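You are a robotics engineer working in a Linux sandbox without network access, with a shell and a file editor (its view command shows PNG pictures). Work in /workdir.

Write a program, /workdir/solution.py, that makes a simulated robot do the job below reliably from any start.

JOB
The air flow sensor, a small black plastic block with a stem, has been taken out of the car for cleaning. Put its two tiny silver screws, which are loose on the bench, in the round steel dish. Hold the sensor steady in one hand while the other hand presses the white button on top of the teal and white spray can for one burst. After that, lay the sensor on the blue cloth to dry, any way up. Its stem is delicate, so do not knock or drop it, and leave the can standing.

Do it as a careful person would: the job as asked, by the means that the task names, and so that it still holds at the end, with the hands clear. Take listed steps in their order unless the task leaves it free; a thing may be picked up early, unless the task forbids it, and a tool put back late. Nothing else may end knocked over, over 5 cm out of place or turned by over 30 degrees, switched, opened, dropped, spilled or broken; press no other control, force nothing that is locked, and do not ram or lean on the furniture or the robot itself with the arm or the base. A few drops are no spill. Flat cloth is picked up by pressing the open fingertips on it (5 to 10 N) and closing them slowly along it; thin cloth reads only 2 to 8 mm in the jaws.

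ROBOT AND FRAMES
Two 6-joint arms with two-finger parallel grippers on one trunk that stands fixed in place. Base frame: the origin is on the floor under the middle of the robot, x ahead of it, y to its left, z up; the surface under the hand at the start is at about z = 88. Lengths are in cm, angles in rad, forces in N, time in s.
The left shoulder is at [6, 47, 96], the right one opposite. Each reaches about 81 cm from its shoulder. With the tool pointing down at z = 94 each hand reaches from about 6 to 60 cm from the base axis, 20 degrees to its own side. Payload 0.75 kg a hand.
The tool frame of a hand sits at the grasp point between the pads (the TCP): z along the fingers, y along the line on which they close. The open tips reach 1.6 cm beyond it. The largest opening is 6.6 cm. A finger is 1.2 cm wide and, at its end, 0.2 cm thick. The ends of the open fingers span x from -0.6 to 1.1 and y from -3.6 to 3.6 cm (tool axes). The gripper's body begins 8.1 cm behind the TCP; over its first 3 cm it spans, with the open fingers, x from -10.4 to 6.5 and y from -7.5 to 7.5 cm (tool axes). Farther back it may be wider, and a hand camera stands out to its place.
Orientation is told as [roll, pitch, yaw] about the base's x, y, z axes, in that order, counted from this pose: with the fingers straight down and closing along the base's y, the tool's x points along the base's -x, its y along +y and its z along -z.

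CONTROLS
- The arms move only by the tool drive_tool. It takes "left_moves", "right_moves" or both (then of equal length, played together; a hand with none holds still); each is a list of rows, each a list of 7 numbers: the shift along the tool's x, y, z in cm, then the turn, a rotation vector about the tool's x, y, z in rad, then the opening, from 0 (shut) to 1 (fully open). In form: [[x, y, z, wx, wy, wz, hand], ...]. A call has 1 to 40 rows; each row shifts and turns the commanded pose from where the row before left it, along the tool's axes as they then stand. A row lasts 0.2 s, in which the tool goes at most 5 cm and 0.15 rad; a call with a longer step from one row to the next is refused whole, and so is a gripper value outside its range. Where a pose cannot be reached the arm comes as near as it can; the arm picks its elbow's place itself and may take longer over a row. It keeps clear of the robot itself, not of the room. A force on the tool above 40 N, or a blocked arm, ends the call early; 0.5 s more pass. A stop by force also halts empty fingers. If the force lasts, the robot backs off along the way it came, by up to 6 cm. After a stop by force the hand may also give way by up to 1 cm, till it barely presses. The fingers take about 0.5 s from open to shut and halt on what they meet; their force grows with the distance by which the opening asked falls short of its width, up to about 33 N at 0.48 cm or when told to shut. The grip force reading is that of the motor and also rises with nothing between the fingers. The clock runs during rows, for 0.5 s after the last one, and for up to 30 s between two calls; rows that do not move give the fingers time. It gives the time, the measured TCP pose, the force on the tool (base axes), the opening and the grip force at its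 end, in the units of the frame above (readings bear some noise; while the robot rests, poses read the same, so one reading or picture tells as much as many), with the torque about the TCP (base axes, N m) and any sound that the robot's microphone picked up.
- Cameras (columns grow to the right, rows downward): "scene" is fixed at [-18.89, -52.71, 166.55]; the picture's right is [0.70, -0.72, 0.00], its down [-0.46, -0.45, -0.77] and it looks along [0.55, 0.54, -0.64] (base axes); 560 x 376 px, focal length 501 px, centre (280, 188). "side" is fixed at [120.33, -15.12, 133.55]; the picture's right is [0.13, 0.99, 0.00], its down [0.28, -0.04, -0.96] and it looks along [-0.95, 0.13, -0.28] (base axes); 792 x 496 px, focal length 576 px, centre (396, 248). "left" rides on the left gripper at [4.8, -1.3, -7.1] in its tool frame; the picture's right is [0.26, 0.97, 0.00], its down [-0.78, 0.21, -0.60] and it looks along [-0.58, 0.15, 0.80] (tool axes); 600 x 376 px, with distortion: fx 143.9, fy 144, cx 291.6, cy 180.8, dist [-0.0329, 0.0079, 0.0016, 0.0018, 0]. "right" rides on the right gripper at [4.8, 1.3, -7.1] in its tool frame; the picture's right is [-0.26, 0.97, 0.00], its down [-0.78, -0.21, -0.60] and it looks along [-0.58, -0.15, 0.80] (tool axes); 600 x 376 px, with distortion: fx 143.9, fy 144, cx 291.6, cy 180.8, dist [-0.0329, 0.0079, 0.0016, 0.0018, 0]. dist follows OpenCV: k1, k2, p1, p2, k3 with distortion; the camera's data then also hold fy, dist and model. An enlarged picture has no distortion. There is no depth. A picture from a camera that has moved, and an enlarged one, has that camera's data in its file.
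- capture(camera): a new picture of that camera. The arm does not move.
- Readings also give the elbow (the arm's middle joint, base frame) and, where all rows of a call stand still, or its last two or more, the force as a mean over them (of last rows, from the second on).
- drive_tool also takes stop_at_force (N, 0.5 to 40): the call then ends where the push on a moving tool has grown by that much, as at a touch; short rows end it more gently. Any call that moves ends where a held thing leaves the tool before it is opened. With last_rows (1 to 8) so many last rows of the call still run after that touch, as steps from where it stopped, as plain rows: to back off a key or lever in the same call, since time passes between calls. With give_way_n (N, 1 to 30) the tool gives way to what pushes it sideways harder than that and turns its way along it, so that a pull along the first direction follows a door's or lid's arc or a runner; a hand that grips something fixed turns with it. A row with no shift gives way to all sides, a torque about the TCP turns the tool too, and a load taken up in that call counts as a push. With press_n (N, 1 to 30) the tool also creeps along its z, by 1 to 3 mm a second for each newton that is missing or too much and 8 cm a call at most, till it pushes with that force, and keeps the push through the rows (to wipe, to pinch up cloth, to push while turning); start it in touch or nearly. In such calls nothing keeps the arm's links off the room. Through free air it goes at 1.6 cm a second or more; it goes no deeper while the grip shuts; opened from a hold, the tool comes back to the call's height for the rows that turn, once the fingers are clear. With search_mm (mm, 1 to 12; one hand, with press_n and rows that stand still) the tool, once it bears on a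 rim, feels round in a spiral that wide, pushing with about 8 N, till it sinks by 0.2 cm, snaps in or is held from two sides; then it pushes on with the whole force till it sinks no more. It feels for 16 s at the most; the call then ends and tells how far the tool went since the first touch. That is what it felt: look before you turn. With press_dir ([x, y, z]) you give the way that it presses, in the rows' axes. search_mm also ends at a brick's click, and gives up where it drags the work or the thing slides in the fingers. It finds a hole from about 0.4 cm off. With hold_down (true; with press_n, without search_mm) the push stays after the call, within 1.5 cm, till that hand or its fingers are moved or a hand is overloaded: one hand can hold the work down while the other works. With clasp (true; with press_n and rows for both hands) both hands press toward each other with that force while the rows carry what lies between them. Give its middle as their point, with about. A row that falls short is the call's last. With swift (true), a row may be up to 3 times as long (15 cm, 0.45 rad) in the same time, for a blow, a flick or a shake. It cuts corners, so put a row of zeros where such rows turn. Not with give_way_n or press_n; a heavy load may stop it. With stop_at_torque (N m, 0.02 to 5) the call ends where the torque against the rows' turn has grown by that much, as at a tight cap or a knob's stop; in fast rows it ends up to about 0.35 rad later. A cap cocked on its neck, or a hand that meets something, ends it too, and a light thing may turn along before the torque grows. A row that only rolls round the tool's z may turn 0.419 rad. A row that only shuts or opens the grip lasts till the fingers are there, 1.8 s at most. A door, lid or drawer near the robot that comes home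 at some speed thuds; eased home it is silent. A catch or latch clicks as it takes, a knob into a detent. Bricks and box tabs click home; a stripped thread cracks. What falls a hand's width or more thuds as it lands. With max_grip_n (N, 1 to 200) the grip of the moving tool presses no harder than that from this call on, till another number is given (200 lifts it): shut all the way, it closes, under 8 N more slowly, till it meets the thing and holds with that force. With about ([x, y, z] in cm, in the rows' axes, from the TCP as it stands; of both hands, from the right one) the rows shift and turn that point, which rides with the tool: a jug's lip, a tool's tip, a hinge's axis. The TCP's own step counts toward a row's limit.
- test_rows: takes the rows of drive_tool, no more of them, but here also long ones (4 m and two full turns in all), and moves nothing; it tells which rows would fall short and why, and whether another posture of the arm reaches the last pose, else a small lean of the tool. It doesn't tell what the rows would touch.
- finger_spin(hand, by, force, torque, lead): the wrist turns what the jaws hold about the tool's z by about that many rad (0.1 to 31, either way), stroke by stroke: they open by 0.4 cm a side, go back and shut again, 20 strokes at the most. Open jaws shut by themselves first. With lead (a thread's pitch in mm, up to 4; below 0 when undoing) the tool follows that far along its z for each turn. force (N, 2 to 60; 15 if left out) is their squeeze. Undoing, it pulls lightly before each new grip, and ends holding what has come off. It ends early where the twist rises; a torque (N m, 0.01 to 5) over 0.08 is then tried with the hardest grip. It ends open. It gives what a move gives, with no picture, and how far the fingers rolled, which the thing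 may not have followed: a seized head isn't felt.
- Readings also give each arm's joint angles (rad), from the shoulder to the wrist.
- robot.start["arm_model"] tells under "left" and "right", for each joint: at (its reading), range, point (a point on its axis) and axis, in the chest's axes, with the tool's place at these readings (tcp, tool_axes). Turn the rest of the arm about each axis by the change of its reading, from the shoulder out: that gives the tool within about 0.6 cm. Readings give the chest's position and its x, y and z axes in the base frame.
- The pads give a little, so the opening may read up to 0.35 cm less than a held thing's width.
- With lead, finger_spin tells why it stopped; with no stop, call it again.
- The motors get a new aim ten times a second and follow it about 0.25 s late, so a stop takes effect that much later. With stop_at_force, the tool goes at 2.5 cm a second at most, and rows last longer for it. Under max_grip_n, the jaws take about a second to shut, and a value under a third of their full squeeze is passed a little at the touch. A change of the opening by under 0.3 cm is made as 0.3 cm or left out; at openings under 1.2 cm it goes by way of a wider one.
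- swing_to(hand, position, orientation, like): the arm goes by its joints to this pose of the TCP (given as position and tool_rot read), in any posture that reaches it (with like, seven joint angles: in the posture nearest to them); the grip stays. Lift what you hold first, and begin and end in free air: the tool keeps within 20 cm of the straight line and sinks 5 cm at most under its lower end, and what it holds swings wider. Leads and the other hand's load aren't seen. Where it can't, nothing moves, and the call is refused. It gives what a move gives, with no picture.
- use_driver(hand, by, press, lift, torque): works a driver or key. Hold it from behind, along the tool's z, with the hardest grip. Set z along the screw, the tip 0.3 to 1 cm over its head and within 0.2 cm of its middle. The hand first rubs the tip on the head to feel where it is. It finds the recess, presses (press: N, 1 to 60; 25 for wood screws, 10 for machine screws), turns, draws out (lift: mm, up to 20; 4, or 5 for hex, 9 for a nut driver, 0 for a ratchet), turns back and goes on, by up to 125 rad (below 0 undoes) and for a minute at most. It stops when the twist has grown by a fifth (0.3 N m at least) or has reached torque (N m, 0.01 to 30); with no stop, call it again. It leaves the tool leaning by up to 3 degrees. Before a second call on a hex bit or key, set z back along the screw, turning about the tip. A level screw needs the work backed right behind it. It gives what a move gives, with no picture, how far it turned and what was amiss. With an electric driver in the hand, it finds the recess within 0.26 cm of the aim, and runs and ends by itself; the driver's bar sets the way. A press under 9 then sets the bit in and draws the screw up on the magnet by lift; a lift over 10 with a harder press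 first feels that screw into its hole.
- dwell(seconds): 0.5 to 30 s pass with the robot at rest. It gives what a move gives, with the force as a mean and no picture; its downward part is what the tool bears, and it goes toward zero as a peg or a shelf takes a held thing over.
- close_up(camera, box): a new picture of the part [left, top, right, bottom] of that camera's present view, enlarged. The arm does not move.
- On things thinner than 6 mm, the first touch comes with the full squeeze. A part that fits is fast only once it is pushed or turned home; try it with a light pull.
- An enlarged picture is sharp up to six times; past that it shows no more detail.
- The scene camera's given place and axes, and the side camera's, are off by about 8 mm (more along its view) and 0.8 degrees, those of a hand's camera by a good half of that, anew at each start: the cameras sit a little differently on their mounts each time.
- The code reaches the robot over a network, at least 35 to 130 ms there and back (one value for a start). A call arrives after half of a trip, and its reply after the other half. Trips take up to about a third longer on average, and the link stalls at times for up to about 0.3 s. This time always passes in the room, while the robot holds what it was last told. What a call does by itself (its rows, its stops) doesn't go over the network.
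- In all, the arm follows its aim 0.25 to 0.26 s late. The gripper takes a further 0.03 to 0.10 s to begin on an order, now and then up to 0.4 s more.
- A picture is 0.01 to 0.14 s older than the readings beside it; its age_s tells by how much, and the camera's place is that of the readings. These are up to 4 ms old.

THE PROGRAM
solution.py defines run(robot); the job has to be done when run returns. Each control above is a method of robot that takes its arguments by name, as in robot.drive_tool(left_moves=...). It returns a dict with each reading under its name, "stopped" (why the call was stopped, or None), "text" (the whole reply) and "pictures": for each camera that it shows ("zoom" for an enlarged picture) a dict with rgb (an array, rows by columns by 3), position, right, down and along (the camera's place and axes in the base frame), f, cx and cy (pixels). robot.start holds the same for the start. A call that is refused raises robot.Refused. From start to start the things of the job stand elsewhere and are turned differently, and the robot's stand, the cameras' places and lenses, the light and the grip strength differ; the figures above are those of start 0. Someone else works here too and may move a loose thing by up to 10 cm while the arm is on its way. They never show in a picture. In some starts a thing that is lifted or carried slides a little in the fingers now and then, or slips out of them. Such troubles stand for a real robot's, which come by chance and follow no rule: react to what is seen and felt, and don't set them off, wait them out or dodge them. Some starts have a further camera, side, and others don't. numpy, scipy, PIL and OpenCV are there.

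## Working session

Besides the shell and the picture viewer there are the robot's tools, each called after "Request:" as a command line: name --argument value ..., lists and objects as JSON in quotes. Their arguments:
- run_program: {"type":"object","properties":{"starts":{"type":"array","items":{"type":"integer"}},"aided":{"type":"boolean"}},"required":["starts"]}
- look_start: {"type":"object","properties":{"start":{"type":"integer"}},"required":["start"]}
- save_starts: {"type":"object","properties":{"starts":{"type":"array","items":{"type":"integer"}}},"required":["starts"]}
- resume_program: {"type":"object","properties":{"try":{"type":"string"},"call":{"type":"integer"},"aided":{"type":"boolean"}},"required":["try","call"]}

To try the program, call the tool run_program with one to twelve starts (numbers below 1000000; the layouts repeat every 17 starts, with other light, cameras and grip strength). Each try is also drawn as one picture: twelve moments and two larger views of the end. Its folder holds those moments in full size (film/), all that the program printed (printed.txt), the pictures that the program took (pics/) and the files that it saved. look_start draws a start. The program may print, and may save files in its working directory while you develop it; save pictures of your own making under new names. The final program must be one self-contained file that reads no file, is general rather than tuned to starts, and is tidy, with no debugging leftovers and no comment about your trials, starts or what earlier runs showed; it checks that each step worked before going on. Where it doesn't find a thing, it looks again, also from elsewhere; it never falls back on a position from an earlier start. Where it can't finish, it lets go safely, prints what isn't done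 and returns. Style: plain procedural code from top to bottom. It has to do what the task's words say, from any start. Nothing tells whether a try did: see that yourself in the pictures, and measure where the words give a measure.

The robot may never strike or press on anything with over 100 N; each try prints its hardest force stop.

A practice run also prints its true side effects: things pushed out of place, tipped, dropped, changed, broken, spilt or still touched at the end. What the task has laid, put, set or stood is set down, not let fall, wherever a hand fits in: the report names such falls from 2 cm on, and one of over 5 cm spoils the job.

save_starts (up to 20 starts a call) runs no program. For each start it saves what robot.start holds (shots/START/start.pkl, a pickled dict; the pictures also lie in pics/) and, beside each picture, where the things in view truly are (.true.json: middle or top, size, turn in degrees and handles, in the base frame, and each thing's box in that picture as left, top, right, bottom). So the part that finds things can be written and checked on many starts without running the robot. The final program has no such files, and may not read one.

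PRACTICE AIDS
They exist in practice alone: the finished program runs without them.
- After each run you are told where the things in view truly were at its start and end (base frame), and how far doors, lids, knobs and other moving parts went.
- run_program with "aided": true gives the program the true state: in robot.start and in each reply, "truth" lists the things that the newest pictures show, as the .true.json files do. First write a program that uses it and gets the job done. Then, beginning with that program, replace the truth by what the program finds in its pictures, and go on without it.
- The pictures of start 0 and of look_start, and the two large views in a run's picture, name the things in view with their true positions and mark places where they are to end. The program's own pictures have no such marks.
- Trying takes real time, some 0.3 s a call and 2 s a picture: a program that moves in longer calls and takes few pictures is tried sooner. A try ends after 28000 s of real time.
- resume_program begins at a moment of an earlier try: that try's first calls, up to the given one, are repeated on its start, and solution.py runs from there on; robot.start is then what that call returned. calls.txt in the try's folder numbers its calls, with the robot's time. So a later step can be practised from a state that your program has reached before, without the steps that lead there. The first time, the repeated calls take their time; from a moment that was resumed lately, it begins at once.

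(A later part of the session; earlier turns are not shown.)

```bash
cd /workdir/dev; cat shapes.py vision.py looking.py
```

```text
def ring(radius, z, x=0.0, y=0.0, count=32):
    a = np.linspace(0, 2 * np.pi, count, endpoint=False)
    return np.c_[x + radius * np.cos(a), y + radius * np.sin(a), np.full(count, z)]


def lathe(*profile):
    return np.vstack([ring(radius, z) for radius, z in profile])


def prism(corners, low, high):
    return np.array([[x, y, z] for z in (low, high) for x, y in corners])


def fingers(width, margin=0.0):
    one = np.vstack([FINGER_TIP, FINGER_ROOT])
    one = one + margin * np.sign(one - [PAD, 0.18, 0]) + [0, width / 2, 0]
    return {"dark": True, "stacked": False, "contrast": 0.04, "scale": 14, "shown": 0.2, "middle": np.array([0, 0, 1.0]),
            "parts": [one, one * [1, -1, 1]]}


SENSOR = {"sure": 0.47, "size": 5.0, "bulk": [(0, 4.0, 6.1)],
          "balls": np.array([[0, 0.3, 5.3, 2.8], [0, 0, 2.6, 1.1], [0, 0, 0.8, 1.2]]),
          "dark": True, "stacked": False, "contrast": 0.04, "scale": 9, "shown": 0.6, "middle": np.array([0, 0.3, 4.4]),
          "slack": [2, 2, 0.5, 0.06, 0.06, 0.3],
          "sides": [(down, 24) for down in ((0, 0, -1), (0, 0, 1), (0.94, 0.24, -0.24), (-0.84, -0.52, -0.16),
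                                            (-0.29, -0.94, -0.15), (0, 0.94, -0.35), (-0.46, 0.81, -0.37))],
          "parts": [
    prism([(-1.53, 1.36), (-1.39, 1.54), (1.46, 1.48), (1.68, 1.25), (2.02, -0.44), (1.57, -1.01), (0.91, -1.31),
           (-0.91, -1.3), (-1.18, -1.11)], 4.7, 6.1),
    prism([(-0.98, 1), (1.48, 1), (1.48, 2.67), (-0.98, 2.67)], 5.05, 5.78),
    prism([*ring(0.55, 0, -2.01, 1.3, 14)[:, :2], (-1.38, 1.67), (-1.27, -0.36)], 4.68, 5.23),
    prism([*ring(0.55, 0, 1.9, -1.6, 14)[:, :2], (0.28, -1.47), (1.88, -0.6)], 4.68, 5.23),
    lathe((0.83, 0.0), (0.83, 4.8))]}
SCREW = {"sure": 0.48, "size": 1.5, "bulk": [(0, 0.5, 1.7)], "balls": np.array([[0, 0, 0.85, 0.9]]),
         "dark": False, "stacked": False, "contrast": 0.015, "scale": 20, "shown": 0.7, "middle": np.array([0, 0, 1.3]),
         "slack": [2, 2, 0.4, 0.05, 0.05, 0.3], "sides": [((0, 0, -1), 1), ((0, 0, 1), 1), ((1, 0, -0.125), 20)], "parts": [
    lathe((0.35, 1.4), (0.35, 1.6), (0.27, 1.7)), lathe((0.175, 0.0), (0.175, 1.45))]}
CAN = {"sure": 0.5, "size": 7.0, "bulk": [(0, 3.4, 17), (0, 1.7, 20)],
       "dark": False, "stacked": True, "contrast": 0.02, "scale": 8, "shown": 0.45, "middle": np.array([0, 0, 16.0]),
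       "slack": [2, 2, 0.6, 0.04, 0.04, 0.01], "sides": [((0, 0, -1), 1)], "parts": [
    ring(0.74, 20), lathe((0.74, 20), (0.74, 18.7)), ring(1.29, 18.3), ring(1.67, 18.3), lathe((1.67, 18.3), (1.67, 17.9)),
    lathe((1.64, 17.9), (2.67, 17.0), (3.02, 15.9)), ring(3.39, 15.9), lathe((3.39, 15.9), (3.39, 15.55)),
    lathe((3.3, 15.55), (3.3, 7.7)), lathe((3.3, 7.7), (3.3, 0))]}
CAN_BODY = {**CAN, "size": 9.0, "shown": 0.35, "middle": 6 * UP, "parts": CAN["parts"][-2:]}
DISH = {"sure": 0.55, "size": 8.0, "bulk": [(DISH_RADIUS - 1.2, DISH_RADIUS + 0.1, DISH_RIM)],
        "dark": False, "stacked": True, "contrast": 0.02, "scale": 4, "shown": 0.5, "middle": np.array([0, 0, DISH_RIM]),
        "slack": [3, 3, 0.6, 0.04, 0.04, 0.01], "sides": [((0, 0, -1), 1)], "inner": 2, "parts": [
    ring(DISH_RADIUS, 4.1, count=48), lathe((7.2, 4.1), (6.45, 1.0)), ring(6.33, DISH_FLOOR, count=48)]}
SCREW_OPENING, BUTTON_TOP, NOZZLE_HEIGHT = 3.0, 20.0, 19.3
SENSOR_PINCHES = [([-0.35, 0.68, 5.55], [0, 1, 0], 4.0, 3.0), ([0.2, 0.68, 5.7], [0, 1, 0], 4.0, 2.0),
                  ([0.22, 0.3, 5.8], [1, 0.17, 0], 3.25, 1.0), ([0.35, -0.4, 5.7], [1, 0.17, 0], 3.25, 1.1),
                  ([0.25, 2.4, 5.42], [0, 0, 1], 0.73, -2.0)]
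ROCKS = (0, -0.15, 0.15, -0.3, 0.3)
LOOKOUTS = np.array([[x, y, BENCH] for x, y in ((33, 5), (52, 5), (33, -15), (50, -32), (30, -38), (35, 28), (58, 28), (58, -14))])


def as_view(picture):
    axes = Rotation.from_matrix(np.array([picture["right"], picture["down"], picture["along"]]).T).as_matrix()
    rgb = np.ascontiguousarray(picture["rgb"])
    return {"rgb": rgb, "place": np.array(picture["position"], float), "axes": axes, "f": picture["f"],
            "centre": np.array([picture["cx"], picture["cy"]]) - 0.5, "size": np.array(rgb.shape[1::-1]),
            "free": np.ones(rgb.shape[:2], np.uint8)}


def pixels(view, points):
    d = (points - view["place"]) @ view["axes"]
    return view["centre"] + view["f"] * d[..., :2] / np.maximum(d[..., 2:], 0.3)


def on_level(view, pixel, z):
    pixel = np.asarray(pixel, float)
    ray = np.concatenate([(pixel - view["centre"]) / view["f"], np.ones(pixel.shape[:-1] + (1,))], -1) @ view["axes"].T
    return view["place"] + ray * (z - view["place"][2]) / np.minimum(ray[..., 2:], -1e-3)


def pixels_per_cm(view, point):
    return view["f"] / max((point - view["place"]) @ view["axes"][:, 2], 0.3)


def sample(image, uv):
    return ndimage.map_coordinates(image, [uv[..., 1], uv[..., 0]], order=1, output=float)


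def cover(view, points):
    hull = cv2.convexHull(np.clip(pixels(view, points), -9000, 9000).astype(np.int32))
    cv2.fillConvexPoly(view["free"], hull, 0)


def shrunk(view, factor):
    size = np.maximum(8, view["size"] * min(factor, 1.0)).astype(int)
    scale = size / view["size"]
    return {**view, "size": size, "f": view["f"] * scale.mean(), "centre": (view["centre"] + 0.5) * scale - 0.5,
            "rgb": cv2.resize(view["rgb"], tuple(size), interpolation=cv2.INTER_AREA),
            "free": cv2.resize(view["free"], tuple(size), interpolation=cv2.INTER_NEAREST)}


def log_grey(view, blur):
    return cv2.GaussianBlur(np.log(view["rgb"].astype(np.float32).mean(2) + 25), (0, 0), blur)


def slopes(view, blur):
    grey = log_grey(view, blur)
    return [cv2.Sobel(grey, cv2.CV_32F, 1 - k, k) * view["free"] / 8 for k in (0, 1)]


def outline(view, shape, place, axes, spacing):
    """Points on the shape's visible contours, with their outward normals in the picture and their parts' numbers."""
    hulls = []
    for part in shape["parts"]:
        points = part @ axes.T + place
        uv = pixels(view, points)
        order = cv2.convexHull(uv.astype(np.float32), returnPoints=False)[:, 0]
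        edge = np.roll(uv[order], -1, 0) - uv[order]
        length = np.linalg.norm(edge, axis=1) + 1e-9
        hulls.append((points[order], uv[order], np.c_[edge[:, 1], -edge[:, 0]] / length[:, None], length))
    found, normals = [], []
    for i, (points, uv, normal, length) in enumerate(hulls):
        way = np.r_[0, np.cumsum(length)]
        at = np.arange(min(spacing, way[-1]) / 2, way[-1], max(spacing, way[-1] / 300))
        k = np.searchsorted(way, at) - 1
        share, depth = (at - way[k]) / length[k], np.maximum((points - view["place"]) @ view["axes"][:, 2], 0.3)
        share = share * depth[k] / (share * depth[k] + (1 - share) * np.roll(depth, -1)[k])
        p = points[k] + share[:, None] * (np.roll(points, -1, 0)[k] - points[k])
        keep = np.ones(len(p), bool)
        for j, (_, uv2, normal2, _) in enumerate(hulls):
            outside = (pixels(view, p) @ normal2.T - (uv2 * normal2).sum(1)).max(1)
            if i == shape.get("inner"):
                keep &= j > 0 or outside < -2
            elif j < i or (j > i and not shape["stacked"]):
                keep &= outside > (0.3 if j < i else -0.3)
        found.append(p[keep])
        normals.append(normal[k][keep])
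    return np.vstack(found), np.vstack(normals), np.repeat(np.arange(len(found)), [len(p) for p in found])


def edge_strength(shape, gx, gy, nx, ny):
    size = np.hypot(gx, gy) + 1e-6
    across = (gx * nx + gy * ny) / size
    across = np.maximum(across, 0) if shape["dark"] else np.abs(across)
    return across ** 4 * size / (size + shape["contrast"])


def match(view, shape, poses, radius):
    """Slides each pose's outline over the picture by up to radius cm; gives the best placed ones first."""
    place, axes = poses[0]
    view = shrunk(view, shape["scale"] / pixels_per_cm(view, place + axes @ shape["middle"]))
    r = int(radius * pixels_per_cm(view, place + axes @ shape["middle"])) + 2
    gx, gy = slopes(view, 0.8)
    maps = [cv2.dilate(edge_strength(shape, gx, gy, np.cos(a), np.sin(a)), np.ones((3, 3))) for a in np.arange(16) * np.pi / 8]
    maps = np.pad(np.where(view["free"], maps, 0.25), ((0, 0), (2 * r, 2 * r), (2 * r, 2 * r)), constant_values=0.25)
    results = []
    for place, axes in poses:
        points, normals, _ = outline(view, shape, place, axes, 2.0)
        uv = np.clip(np.round(pixels(view, points)), -r, view["size"] + r - 1).astype(int) + r
        ways = np.round(np.arctan2(normals[:, 1], normals[:, 0]) * 8 / np.pi).astype(int) % 16
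        total = sum(maps[k, v:v + 2 * r + 1, u:u + 2 * r + 1] for k, (u, v) in zip(ways, uv)) / len(ways)
        _, score, _, shift = cv2.minMaxLoc(cv2.blur(total, (3, 3)))
        middle = place + axes @ shape["middle"]
        sight = middle - view["place"]
        ray = sight + view["axes"][:, :2] @ (np.array(shift) - r) / pixels_per_cm(view, middle)
        stretch = sight[2] / ray[2] if ray[2] < -0.15 * np.linalg.norm(ray) and sight[2] < 0 else 1
        results.append((score, place + stretch * ray - sight, axes))
    return sorted(results, key=lambda result: -result[0])


def fit(view, shape, place, axes, slack, span):
    """Draws the outline onto edges up to span cm away. slack is how far each of the six coordinates may be off."""
    middle, change = place + axes @ shape["middle"], np.zeros(6)
    view = shrunk(view, 4 * shape["scale"] / pixels_per_cm(view, middle))
    gx, gy = slopes(view, 1.1)
    score = 0.0
    for within in np.geomspace(max(span * pixels_per_cm(view, middle), 3), 2, 8):
        pivot, turned = middle + change[:3], turn_by(change[3:]) @ axes
        points, normals, parts = outline(view, shape, pivot - turned @ shape["middle"], turned, 3.0)
        uv = pixels(view, points)
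        seen = sample(view["free"], uv) > 0.9
        if seen.sum() < 6:
            break
        points, normals, parts, uv = points[seen], normals[seen], parts[seen], uv[seen]
        steps = np.linspace(-within, within, int(4 * within) | 1)
        probes = uv[:, None] + steps[:, None] * normals[:, None]
        px, py = sample(gx, probes), sample(gy, probes)
        strength = edge_strength(shape, px, py, normals[:, :1], normals[:, 1:])
        peak = (strength * np.sqrt(np.hypot(px, py)) / (1 + 0.3 * (steps / within) ** 2)).argmax(1)
        offset, strength = steps[peak], strength[np.arange(len(peak)), peak]
        d = (points - view["place"]) @ view["axes"]
        slope = view["f"] / d[:, 2:] * np.c_[normals, -(normals * d[:, :2]).sum(1) / d[:, 2]] @ view["axes"].T
        rows = np.c_[slope, np.cross(points - pivot, slope)]
        step, prior = np.zeros(6), np.diag(1 / np.square(slack))
        for spread in (within, within / 2, within / 3):
            weight = strength / (1 + ((offset - rows @ step) / spread) ** 2) ** 2 / 12
            step = np.linalg.solve(rows.T @ (rows * weight[:, None]) + prior, rows.T @ (weight * offset) - prior @ change)
        change = change + step
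        support = strength * (np.abs(offset) < 1.9)
        weakest = min([support[parts == k].mean() for k in set(parts) if (parts == k).mean() > 0.15] + [support.mean()])
        score = (weakest if shape is SCREW else support.mean()) * min(1, seen.mean() / shape["shown"])
    turned = turn_by(change[3:]) @ axes
    return score, middle + change[:3] - turned @ shape["middle"], turned


def wake_cameras(robot):
    """Notes where each camera sits, and the colour cast that it gives to the grey bench."""
    cameras.clear()
    for name, picture in robot.start["pictures"].items():
        view = cameras[name] = as_view(picture)
        if name in HANDS:
            arm = arms[name]
            view["place"], view["axes"] = (view["place"] - arm["place"]) @ arm["axes"], arm["axes"].T @ view["axes"]
        whole = whole_view(name)
        uv = pixels(whole, bench_points(2))
        u, v = uv[sample(whole["free"], uv) > 0.9].astype(int).T
        cast = np.median(view["rgb"][v, u], 0) + 1 if len(u) > 100 else np.ones(3)
        view["balance"] = np.clip(cast.mean() / cast, 0.7, 1.4)


def hide_fingers(view, hand):
    arm = arms[hand]
    knuckle = prism([(x, arm["width"] / 2 + y) for x in (-1, 2.7) for y in (0.9, 4.6)], -6.0, -3.3)
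    palm = prism([(x, y) for x in (-9, 0) for y in (-9, 9)], -6.5, -3.3)
    for part in fingers(arm["width"], 0.1)["parts"] + [knuckle, knuckle * [1, -1, 1], palm]:
        cover(view, part @ arm["axes"].T + arm["place"])


def whole_view(camera):
    view = dict(cameras[camera])
    if camera in HANDS:
        arm = arms[camera]
        view.update(place=arm["place"] + arm["axes"] @ (view["place"] + arm["mount"]), axes=arm["axes"] @ view["axes"],
                    free=view["free"].copy())
        hide_fingers(view, camera)
    return view


def enlarge(robot, camera, middle, share):
    size = cameras[camera]["size"]
    half = size / 2 * np.clip(share, 1 / 6, 1)
    middle = np.clip(middle, half, size - half)
    box = [int(v) for v in (*(middle - half), *(middle + half))]
    view = as_view(robot.close_up(camera=camera, box=box)["pictures"]["zoom"])
    view["rgb"] = np.clip(view["rgb"] * cameras[camera]["balance"], 0, 255).astype(np.uint8)
    if camera in HANDS:
        view["place"] = view["place"] + arms[camera]["axes"] @ arms[camera]["mount"]
        hide_fingers(view, camera)
    return view


def look(robot, camera, point, radius):
    """An enlarged picture of everything within radius cm of the point."""
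    whole = whole_view(camera)
    uv = np.clip(pixels(whole, point + radius * np.vstack([np.eye(3), -np.eye(3)]) @ whole["axes"].T), 0, whole["size"])
    return enlarge(robot, camera, (uv.min(0) + uv.max(0)) / 2, (np.ptp(uv, axis=0) / whole["size"]).max())


def tiles(robot, camera, points, scale):
    """Enlarged pictures, at about scale px a cm, that between them show all of the points that the camera sees."""
    whole = whole_view(camera)
    points = points[sample(whole["free"], pixels(whole, points)) > 0.9]
    uv, shares = pixels(whole, points), np.clip([pixels_per_cm(whole, p) / scale for p in points], 0, 1)
    left = shares > 1 / 8
    shares = np.maximum(shares, 1 / 6)
    while left.sum() > 2:
        shows = (np.abs(uv[:, None] - uv) < 0.45 * shares[:, None, None] * whole["size"]).all(2) & (shares[:, None] < 1.5 * shares)
        best = (shows & left).sum(1).argmax()
        left &= ~shows[best]
        yield enlarge(robot, camera, uv[best], shares[best])


def measure_mount(robot, hand):
    """Finds where the hand's camera sits against the fingertips that it sees. Tells whether they showed clearly."""
    arm, shape = arms[hand], fingers(arms[hand]["width"])
    view = look(robot, hand, arm["place"] + arm["axes"] @ [0, 0, 1.0], 5.0)
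    black = 1.5 * np.percentile(view["rgb"][view["size"][1] // 2:].mean(2), 15) + 14
    view.update(rgb=np.maximum(view["rgb"], min(int(black), 90)), free=np.ones_like(view["free"]))
    poses = [(arm["place"] + depth * view["axes"][:, 2], arm["axes"]) for depth in np.arange(-3, 3.1, 0.3)]
    slack = [2, 2, 2, 0.008, 0.008, 0.008]
    score, place, axes = max((fit(view, shape, *pose[1:], slack, 0.4) for pose in match(view, shape, poses, 2.2)[:12]),
                             key=lambda result: result[0])
    if score > 0.55:
        arm["mount"] = arm["mount"] + (arm["place"] - place + (arm["axes"] - axes) @ shape["middle"]) @ arm["axes"]
    print('mount', hand, round(score, 2), arm["mount"])
    return score > 0.66


def bench_points(spacing):
    points = np.array([[x, y, BENCH] for x in np.arange(20, 73, spacing) for y in np.arange(-56, 57, spacing)])
    return points[in_reach(points)]


def in_reach(points):
    distance = np.min([np.linalg.norm((points - shoulder(hand))[..., :2], axis=-1) for hand in HANDS], 0)
    return (distance < 78) & (points[..., 0] > 17) & (points[..., 0] < 74) & (np.abs(points[..., 1]) < 58)
```

```bash
cd /workdir/dev; cat finding.py
```

```text
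def resting(shape, down):
    """The turn and the lift that rest a shape on the side that faces down."""
    down = np.array(down) / np.linalg.norm(down)
    axes = turn_y(-np.arccos(-down[2])).T @ turn_z(-np.arctan2(down[1], down[0]))
    return axes, -(np.vstack(shape["parts"]) @ axes.T)[:, 2].min()


def poses_at(shape, point, level=BENCH):
    poses = []
    for down, turns in shape["sides"]:
        side, lift = resting(shape, down)
        for yaw in np.arange(turns) * 2 * np.pi / turns:
            axes = turn_z(yaw) @ side
            poses.append((np.r_[(point - axes @ shape["middle"])[:2], level + lift], axes))
    return poses


def at_depths(view, shape, place, axes):
    """The pose, and the same nearer to the camera and farther from it where that changes the thing's looks."""
    sight = place + axes @ shape["middle"] - view["place"]
    steps = 0 if shape is SCREW or np.linalg.norm(sight) > 50 else 5
    return [(place + 0.04 * step * sight, axes) for step in sorted(range(-steps, steps + 1), key=abs)]


def loneness(view, place, axes):
    """From 0 to 1, how well a screw in this pose shows as something grey and finely drawn on plain, even ground."""
    view = shrunk(view, 30 / pixels_per_cm(view, place))
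    scale = np.clip(pixels_per_cm(view, place), 5, 30)
    points, normals, _ = outline(view, SCREW, place, axes, 3.0)
    inside, *around = (pixels(view, points) + away * scale * normals for away in (-0.1, 0.35, 0.65, 0.95))
    around = np.vstack(around)[sample(view["free"], np.vstack(around)) > 0.9]
    if len(around) < 6:
        return 0.0
    grey, rgb = log_grey(view, 0.03 * scale), colours(view)
    detail = cv2.GaussianBlur(np.abs(grey - log_grey(view, 0.12 * scale)), (0, 0), 0.06 * scale)
    plain = 1 / (1 + (3 * sample(detail, around) / (np.percentile(sample(detail, inside), 25) + 1e-4)) ** 2)
    even = np.abs(sample(grey, around) - np.median(sample(grey, around))) < 0.3
    return np.mean(plain * even) * np.mean(sample(rgb.max(0) / (rgb.min(0) + 10), inside) < 1.5)


def settle(view, shape, place, axes, height):
    """The thing as fitted from this pose. It counts for less if it has to leave the height given."""
    score, place, axes = fit(view, shape, place, axes, shape["slack"], 3 / shape["scale"])
    if shape is SCREW:
        score += 0.45 * (loneness(view, place, axes) - 0.6) + 0.05 * (axes[2, 2] > 0.7)
    return {"shape": shape, "score": score - 0.03 * (place[2] - height) ** 2, "place": place, "axes": axes}


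def refine(view, shape, poses, radius, tries=1):
    """The best fit among the poses, each of which may be up to radius cm off."""
    results = []
    for _, rough, axes in match(view, shape, poses, radius)[:tries]:
        start = match(view, shape, at_depths(view, shape, rough, axes), min(radius, 1.5))[0][1]
        results.append(settle(view, shape, start, axes, rough[2]))
    return max(results, key=score_of)


def refit(view, thing, radius):
    """Fits a thing that may be up to radius cm off or lie another way up."""
    shape, pose = thing["shape"], (thing["place"], thing["axes"])
    found = max(settle(view, shape, *pose, pose[0][2]), refine(view, shape, [pose], radius), key=score_of)
    if found["score"] > 0.75 and shape is not SCREW:
        return found
    poses = poses_at(shape, middle_of(thing), floor_of(thing))
    if len(poses) == 1:
        poses = [(thing["place"] + offset, np.eye(3)) for offset in ring(0.7 * radius, 0, count=8)]
        radius *= 0.6
    other = refine(view, shape, poses, radius, 8)
    return other if other["score"] > found["score"] + 0.03 else found


def colours(view):
    return np.moveaxis(cv2.GaussianBlur(view["rgb"].astype(np.float32), (0, 0), 1.0) + 1, 2, 0)


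def blobs(view, mask, height, smallest, largest):
    """The places of the mask's patches that are within reach and of a length, in cm, between the two given."""
    _, _, boxes, centres = cv2.connectedComponentsWithStats(mask.astype(np.uint8) & view["free"])
    places = on_level(view, centres[1:], BENCH + height)
    return [place for place, box in zip(places, boxes[1:])
            if in_reach(place) and smallest < box[2:4].max() / pixels_per_cm(view, place) < largest]


def cans_in(view):
    r, g, b = colours(view)
    teal = cv2.morphologyEx(((g > 1.6 * r) & (b > 0.8 * g) & (b < 1.3 * g)).astype(np.uint8), cv2.MORPH_CLOSE, np.ones((5, 5)))
    found = [refine(view, CAN, poses_at(CAN, place), 6.0) for place in blobs(view, teal, 11.5, 3, 24)]
    return [refine(view, CAN, poses_at(CAN, can["place"]), 2.0) for can in found]


def dishes_in(view):
    points = bench_points(7)
    points = points[sample(view["free"], pixels(view, points + DISH_RIM * UP)) > 0.9]
    if len(points) == 0:
        return []
    rough = match(view, DISH, [(point, np.eye(3)) for point in points], 5.0)[:5]
    return [refine(view, DISH, [pose[1:]], 2.0) for pose in rough if in_reach(pose[1])]


def is_blue(view):
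    r, g, b = colours(view)
    return ((b > 1.4 * r) & (b > 1.1 * g) & (g > 1.12 * r) & (b > 100)).astype(np.uint8)


def cloths_in(view):
    grid = np.stack([*np.meshgrid(np.arange(15, 85, 0.5), np.arange(-65, 65, 0.5)), np.full((260, 140), BENCH)], -1)
    plan = (sample(is_blue(view) & view["free"], pixels(view, grid)) > 0.5).astype(np.uint8)
    plan = cv2.morphologyEx(plan, cv2.MORPH_OPEN, np.ones((5, 5)))
    found = []
    for contour in cv2.findContours(plan, cv2.RETR_EXTERNAL, cv2.CHAIN_APPROX_SIMPLE)[0]:
        corners = cv2.convexHull(grid[contour[:, 0, 1], contour[:, 0, 0], :2].astype(np.float32))
        centre, sides, _ = cv2.minAreaRect(corners)
        if max(sides) < 27:
            found.append({"score": cv2.contourArea(corners) / 400, "place": np.r_[centre, BENCH], "corners": corners})
    return found


def sensors_in(view):
    light = view["rgb"].max(2)
    size = np.clip(int(9 * pixels_per_cm(view, on_level(view, view["size"] / 2, BENCH))), 15, 300)
    ground = cv2.morphologyEx(cv2.medianBlur(light, 5), cv2.MORPH_CLOSE, np.ones((size, size)))
    dark = cv2.morphologyEx((light < 0.6 * ground).astype(np.uint8), cv2.MORPH_OPEN, np.ones((3, 3)))
    return [refine(view, SENSOR, poses_at(SENSOR, place), 3.5, 8) for place in blobs(view, dark, 3.0, 3.5, 12)]


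def specks(view, scale):
    """How far each pixel stands out, darker or lighter, from every straight line of 3 cm through it."""
    grey, half = log_grey(view, 0.07 * scale), int(1.5 * scale)
    closed, opened = [], []
    for way in ring(half, 0, count=64)[:32, :2].round().astype(int):
        line = cv2.line(np.zeros((2 * half + 1,) * 2, np.uint8), half - way, half + way, 1)
        line |= line[::-1, ::-1]
        closed.append(cv2.morphologyEx(grey, cv2.MORPH_CLOSE, line))
        opened.append(cv2.morphologyEx(grey, cv2.MORPH_OPEN, line))
    return np.maximum(np.min(closed, 0) - grey, grey - np.max(opened, 0)) * view["free"]


def screws_in(view):
    """Grey specks on plain ground, scored by a screw's outline. Seen from straight above, they count for less."""
    scale = pixels_per_cm(view, on_level(view, view["size"] / 2, BENCH))
    view = shrunk(view, 16 / scale)
    scale = np.clip(scale, 8, 16)
    rgb = cv2.blur(view["rgb"], (5, 5)).astype(np.float32)
    grey = (rgb.max(2) < 1.3 * rgb.min(2) + 5) | (is_blue(view) > 0)
    busy = cv2.blur(np.abs(log_grey(view, 0.07 * scale) - log_grey(view, 0.25 * scale)), (5, 5)) > 0.03
    plain = grey & ~busy & (rgb.mean(2) > 60)
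    marked = cv2.dilate((cv2.blur(specks(view, scale), (3, 3)) > 0.11).astype(np.uint8), np.ones((int(0.5 * scale),) * 2))
    found = []
    for place in blobs(view, marked, 1.0, 0.9, 4.0):
        around = pixels(view, place + lathe((1.5, 0), (2.0, 0)) @ view["axes"].T)
        around = around[sample(view["free"], around) > 0.9]
        if len(around) < 36 or in_dish(place) or not sample(grey, pixels(view, place[None]))[0] > 0.5:
            continue
        if sample(plain, around).mean() > 0.35 and sample(marked, around).mean() < 0.12:
            screw, sight = refine(view, SCREW, poses_at(SCREW, place), 1.3, 3), view["place"] - place
            screw["score"] *= np.clip(np.hypot(*sight[:2]) / sight[2] / 0.7, 0.6, 1)
            found.append(screw)
    return found


def screws_near(view, places, radius):
    """The best screw within radius cm of each place and at its height."""
    return [refine(view, SCREW, poses_at(SCREW, place, place[2]), radius, 4) for place in places]


def distinct(screws, least):
    """The screws that score over the least, the best first; of two at one spot, only the better."""
    kept, centres = [], []
    for screw in sorted(screws, key=score_of, reverse=True):
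        centre = screw["place"] + screw["axes"] @ [0, 0, 0.85]
        if screw["score"] > least and all(apart(centre, other) > 0.55 for other in centres):
            kept.append(screw)
            centres.append(centre)
    return kept


def apart(a, b):
    return np.linalg.norm((a - b)[:2])


def in_dish(place):
    return "dish" in things and apart(place, things["dish"]["place"]) < DISH_RADIUS


def score_of(thing):
    return thing["score"]
```

```bash
cd /workdir/dev; cat planning.py; cat shim.py; cat ed.py
```

```text
def slants(hand, point, tilts):
    """Tool axes that lean toward the point, each with its angle off the line from the shoulder and its tilt."""
    for off in np.arange(-10, 11) * np.pi / 12:
        for tilt in tilts:
            yield pointing(heading_to(hand, point) + off, tilt), abs(off), tilt


def backdrop(point, axes):
    """From 0 to 1, how much of the can shows right behind a small thing at the point, seen from a tool with these axes."""
    if "can" not in things:
        return 0
    ahead = np.cross(axes[:, 1], UP)
    return np.clip((5.5 - apart(point + 4 * ahead, things["can"]["place"])) / 2.5, 0, 1)


def plan_lookout(hand, point, heights):
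    """The joints from which the hand looks at the point from well clear of everything."""
    options = []
    for height in heights:
        for axes, off, tilt in slants(hand, point, (0.1, 0.3, 0.45, 0.6, 0.75, 0.9)):
            if off < 1.1:
                place = point - height / np.cos(tilt) * axes[:, 2]
                rating = roominess(hand, place, axes, 0 * UP, FULL_OPENING, least=3.0) - 2 * abs(tilt - 0.45) - off - 0.4 * height
                options.append((rating - 2 * backdrop(point, axes) * (point[2] < BENCH + 2), joints_for(hand, place, axes)))
    return best_of(options, "look")[0]


def staleness(axes):
    """How much the tool's axes are like those of grips that have come to nothing."""
    return sum(8 * np.exp(-np.sum((axes - other) ** 2) / 0.1) for other in tried)


def screw_grip(screw, axes):
    """The place of the TCP that puts the pads on the screw's upper end, or on its head if it lies."""
    upright = screw["axes"][2, 2]
    end = screw["place"] + screw["axes"] @ [0, 0, 0.3 if upright < -0.7 else 1.5]
    return end - axes @ ([0.2, 0, 0.85] if abs(upright) > 0.7 else [0.4, 0, 1.35])


def plan_screw_pick(hand):
    screw, options = things["screw"], []
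    for axes, off, tilt in slants(hand, screw["place"], (0, 0.2, 0.35, 0.5, 0.65, 0.8, 0.95)):
        rating = roominess(hand, screw_grip(screw, axes), axes, -7 * axes[:, 2], SCREW_OPENING, "screw")
        rating -= 6 * (axes[:, 1] @ screw["axes"][:, 2]) ** 2 + 2 * backdrop(screw["place"], axes) + staleness(axes)
        options.append((rating - 2 * abs(tilt - 0.35) - 0.1 * off, axes))
    return best_of(options, "take the screw")[0]


def way_out(axes):
    return 3 * UP - 5 * axes[:, 2]


def plan_release(hand, taken, falls=(0.3, 0.7, 1.0, 1.3, 1.7, 2.4, 3.2)):
    """A spot on the dish's floor, from its middle and away from those taken, and the tool's pose that sets the screw there."""
    options, held = [], arms[hand]["held"]
    ends = np.array([[0.8, 0, TIP], [-0.3, 0, TIP]])
    if held:
        ends = np.vstack([ends, np.vstack(SCREW["parts"]) @ held["axes"].T + held["place"]])
    offsets = np.vstack([ring(3.3, 0, count=8), ring(2.0, 0, count=8), ring(0.7, 0, count=2)])
    for offset in offsets @ turn_z(heading_to(hand, things["dish"]["place"])).T:
        spot = things["dish"]["place"] * [1, 1, 0] + offset + (arms[hand]["level"] + DISH_FLOOR - 0.1) * UP
        crowding = max([0] + [3.3 - apart(offset, other) for other in taken]) + 0.5 * (offset @ offset < 1)
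        for tilt in np.arange(0.2, 0.95, 0.05):
            axes = pointing(heading_to(hand, spot), tilt)
            for fall in falls:
                place = spot - axes @ ends[(ends @ axes[2]).argmin()] + fall * UP
                room = roominess(hand, place, axes, way_out(axes), 1.8, "bench")
                options.append((room - abs(tilt - 0.35) - 1.5 * crowding - 3.5 * fall - 10 * max(0, fall - 1), offset, place, axes))
                if room > 2:
                    break
    return best_of(options, "reach into the dish")


def dish_hands():
    """The hands that get nearest to the dish's floor."""
    for fall in (1.3, 2.4, 3.2):
        hands = [hand for hand in HANDS if works(plan_release, hand, [], [fall])]
        if hands:
            return hands
    raise Setback("the dish is out of reach")


def sensor_grips():
    """Tool poses, in the sensor's frame, that pinch its block and leave the stem and the ears free."""
    skin = [np.linspace(part, np.roll(part, step, 0), 8) for part in SENSOR["parts"] for step in (1, len(part) // 2)]
    skin, grips = np.vstack([lines.reshape(-1, 3) for lines in skin]), []
    for centre, across, width, worth in SENSOR_PINCHES:
        y = np.array(across) / np.linalg.norm(across)
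        first = np.cross(y, [0.1, 0.2, 1] if abs(y[2]) < 0.9 else [1, 0, 0])
        for angle, shy in [(angle, shy) for angle in np.arange(36) * np.pi / 18 for shy in (0, 0.35, 0.7)]:
            z = turn_by(angle * y) @ first / np.linalg.norm(first)
            axes = np.c_[np.cross(y, z), y, z]
            tip = centre + (0.7 - shy) * z
            aside, gap, deep = ((skin - tip) @ axes).T
            padded = gap[(np.abs(aside) < 0.4) & (deep < -0.35) & (deep > -2)]
            jutting = np.abs(gap) > width / 2 + 0.32
            margin = np.maximum(np.abs(aside) - 0.5 + 0.08 * deep, deep)[jutting].min(initial=0.7)
            if len(padded) and np.ptp(padded) > width - 0.3 and margin > 0.2:
                grips += [(worth - 4 * shy + 5 * margin, tip - turned @ [PAD, 0, TIP], turned, width)
                          for turned in (axes, axes @ turn_z(np.pi))]
    return grips


def ways_to_lay(hand, held, goal, rocks):
    """Rated spots near the goal, each with a pose of the tool that rests the held sensor there on one of its sides."""
    points = np.vstack(SENSOR["parts"]) @ held["axes"].T + held["place"]
    tips, heading = np.vstack(fingers(held["width"] + 1.2)["parts"]), turn_z(heading_to(hand, goal))
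    offsets = np.array([[0, 0, 0], [-2.5, 0, 0], [-5, 0, 0], [0, 4, 0], [0, -4, 0], [-3.5, 3.5, 0], [-3.5, -3.5, 0]]) @ heading.T
    for down, rock in [(down, rock) for down, _ in SENSOR["sides"][1:] for rock in rocks]:
        tool = resting(SENSOR, down)[0] @ held["axes"].T @ turn_y(rock)
        free = (tips @ tool[2]).min() - (points @ tool[2]).min()
        if tool[2, 2] > -0.3 or free < -0.9:
            continue
        for axes in [turn_z(yaw) @ tool for yaw in np.arange(18) * np.pi / 9]:
            lying = points @ axes.T
            foot = np.r_[(lying.min(0) + lying.max(0))[:2] / 2, lying[:, 2].min() + min(free, 0) - 0.2]
            for offset in offsets:
                spot = np.r_[goal[:2], arms[hand]["level"]] + offset
                rating = roominess(hand, spot - foot, axes, 8 * UP, held["width"] + 1.2, "sensor")
                rating += min(free, 1) - 12 * max(0, 0.15 - free) - 12 * abs(rock) - 0.12 * offset @ offset
                yield rating, spot, spot - foot, axes


def plan_lay(hand, goal):
    return best_of(ways_to_lay(hand, arms[hand]["held"], goal, ROCKS), "lay the sensor down")


def plan_sensor_pick(hands):
    """The hand and the grip, in the sensor's frame, that suit taking it, spraying it and laying it down."""
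    sensor, options, choices = things["sensor"], [], []
    pressing = {hand: max(best_rating(ways_to_press(other_hand(hand))), -50) for hand in hands}
    for worth, inner_place, inner_axes, width in sensor_grips():
        place, axes = sensor["place"] + sensor["axes"] @ inner_place, sensor["axes"] @ inner_axes
        opening, tilt = min(width + 2.6, FULL_OPENING), np.arccos(-axes[2, 2])
        free = (np.vstack(fingers(opening)["parts"]) @ axes.T + place)[:, 2].min() - floor_of(sensor)
        if tilt < 1.15 and free > 0.15:
            held = {"shape": SENSOR, "place": -inner_place @ inner_axes, "axes": inner_axes.T, "width": width}
            worth += 2 * min(free, 1) - 3 * abs(tilt - 0.6) - staleness(axes)
            options += [(roominess(hand, place, axes, -8 * axes[:, 2], opening, "sensor", 1.0) + worth, hand, held) for hand in hands]
    options = sorted((option for option in options if option[0] > -np.inf), key=lambda option: -option[0])
    for rocks, (rating, hand, held) in [(rocks, option) for rocks in (ROCKS[:1], ROCKS[1:]) for option in options]:
        if sum(choice[1] == hand for choice in choices) < 15:
            ease = best_rating(ways_to_lay(hand, held, things["cloth"]["place"], rocks))
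            if ease > -np.inf:
                choices.append((rating + ease + 0.5 * pressing[hand], hand, held))
    return best_of(choices, "take the sensor")


def floor_of(thing):
    return (np.vstack(thing["shape"]["parts"]) @ thing["axes"].T + thing["place"])[:, 2].min()


def works(step, *arguments):
    try:
        step(*arguments)
    except Setback:
        return False
    return True


def button_pose(axes):
    """The place of the TCP that puts the lowest corner of the shut fingers on the middle of the button."""
    can = things["can"]
    return can["place"] + can["axes"] @ [0, 0, BUTTON_TOP] - axes @ [0.75, 0, TIP]


def ways_to_press(hand):
    for tilt in np.arange(0.5, 1.47, 0.04):
        axes = pointing(heading_to(hand, things["can"]["place"]), tilt)
        rating = roominess(hand, button_pose(axes), axes, way_out(axes), FULL_OPENING, "can")
        yield rating + 3 * min(joints_for(hand, button_pose(axes), axes)[2], 1.3) - 2 * tilt, axes


def plan_press(hand):
    return best_of(ways_to_press(hand), "press the button")[0]


def plan_presenting(hand, nozzle):
    """The tool's pose that holds the sensor's stem in the way of the spray, with the hand out of it."""
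    held, options = arms[hand]["held"], []
    stem = held["place"] + held["axes"] @ [0, 0, 1.8]
    mismatch = arms[hand].get("can", np.inf) - arms[other_hand(hand)].get("can", 0)
    can = things["can"]["place"] + (mismatch if np.linalg.norm(mismatch) < 4 else 0)
    for distance, roll in [(distance, roll) for distance in (12, 14, 16) for roll in np.arange(-2, 3) * 1.2]:
        spot = can + NOZZLE_HEIGHT * UP + distance * nozzle
        for axes, off, tilt in slants(hand, spot, (0.4, 0.7, 1.0, 1.3)):
            axes = axes @ turn_z(roll)
            place = spot - axes @ stem
            lengthwise, shielding = abs((axes @ held["axes"])[:, 2] @ nozzle), max(0, axes[:, 2] @ nozzle)
            rating = roominess(hand, place, axes, 0 * UP, held["width"], least=1.5) - 0.6 * distance
            options.append((rating - 2 * lengthwise - 3 * shielding - abs(tilt - 0.7), place, axes))
    return best_of(options, "hold the sensor before the can")

import pickle as _pickle, time as _time, traceback as _tb
class _Spy:
    def __init__(s,r): s.r=r; s.start=r.start; s.Refused=r.Refused; s.log=[]; s.n=0; s.fits=[]; s.t=0; s.truth=r.start.get('truth',[])
    def __getattr__(s,k):
        f=getattr(s.r,k)
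        def g(**a):
            r=f(**a); s.n+=1; s.t=r.get('time_s',s.t)
            if 'truth' in r: s.truth=r['truth']
            e={x:y for x,y in r.items() if x!='pictures'}; e['call']=(k,a); e['n']=s.n; e['tag']=TAG[0]
            e['stack']=[x.name for x in _tb.extract_stack() if x.filename==_tb.extract_stack()[-1].filename][2:-1]
            e['pictures']={c:dict(p) for c,p in r.get('pictures',{}).items()}
            e['arms']={h:{k:(_slim(v) if k=='held' else v) for k,v in d.items()} for h,d in arms.items()}; e['things']={n:_slim(t) for n,t in things.items()}
            hd=[l for l in r.get('text','').split('\n') if 'heard' in l]
            if hd or r.get('stopped'): print(f'  [{s.n}] t={s.t}',hd,r.get('stopped'),'>'.join(e['stack']))
            if hd and 'click' in hd[0]:
                T={t['name']:np.array(t['centre']) for t in s.truth}
                if 'air flow sensor' in T and 'sensor cleaner can' in T: print('off',(T['air flow sensor']-T['sensor cleaner can']-[0,0,9.3]).round(1))
            s.log.append(e); return r
        return g
TAG=['']; _spy=[None]
def _kind(sh): return next((n for n in ('SENSOR','SCREW','CAN','DISH','CAN_BODY') if globals()[n]['parts'] is sh['parts']),None)
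def _slim(t): return t and {k:(_kind(v) if k=='shape' else v) for k,v in t.items()}
def LOG(what,cam,t):
    s=_spy[0]; t=_slim(t); s.fits.append((s.n,what,cam,t))
    nm={'SENSOR':'air flow sensor','SCREW':'cross-head screw','CAN':'sensor cleaner can','CAN_BODY':'sensor cleaner can','DISH':'steel parts dish',None:'shop cloth'}[t.get('shape')]
    c=t['place']+(t['axes']@{'SENSOR':[0,.26,3.05],'SCREW':[0,0,.85]}.get(t['shape'],[0,0,0]) if 'axes' in t else 0)
    tr=[np.array(x['centre']) for x in s.truth if x['name']==nm]; err=min((c-x for x in tr),key=lambda d:np.hypot(*d[:2]),default=None)
    print(f"[{s.n}] {what} {cam} {t.get('shape','')} {t['score']:.2f} at {t['place']}",'up',t['axes'][2] if 'axes' in t else '','err',None if err is None else err[:2])
_run=run
_out=open('dbg.txt','w')
import builtins as _b
def print(*a): _b.print(*a,file=_out,flush=True)
def run(robot):
    np.set_printoptions(precision=2,suppress=True,linewidth=200)
    spy=_spy[0]=_Spy(robot); t0=_time.process_time()
    try: _run(spy)
    except Exception as e: print(_tb.format_exc()); _b.print('EXC',repr(e))
    finally:
        print('END calls',spy.n,'time',spy.t,'cpu',round(_time.process_time()-t0))
        _pickle.dump({'start':robot.start,'log':spy.log,'fits':spy.fits},open('log.pkl','wb'))
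def sub(f,old,new):
    s=open(f).read(); assert s.count(old)==1,(f,old,s.count(old)); open(f,'w').write(s.replace(old,new))
def fn(f,name,new):
    import re
    s=open(f).read(); a=s.index('def '+name+'('); m=re.search(r'\n\n\n(?=\S)',s[a:]); b=a+m.start()+1 if m else len(s)
    if not new: s=s[:a]+s[b+2:]
    else: s=s[:a]+new.strip('\n')+'\n'+s[b:]
    open(f,'w').write(s)
```

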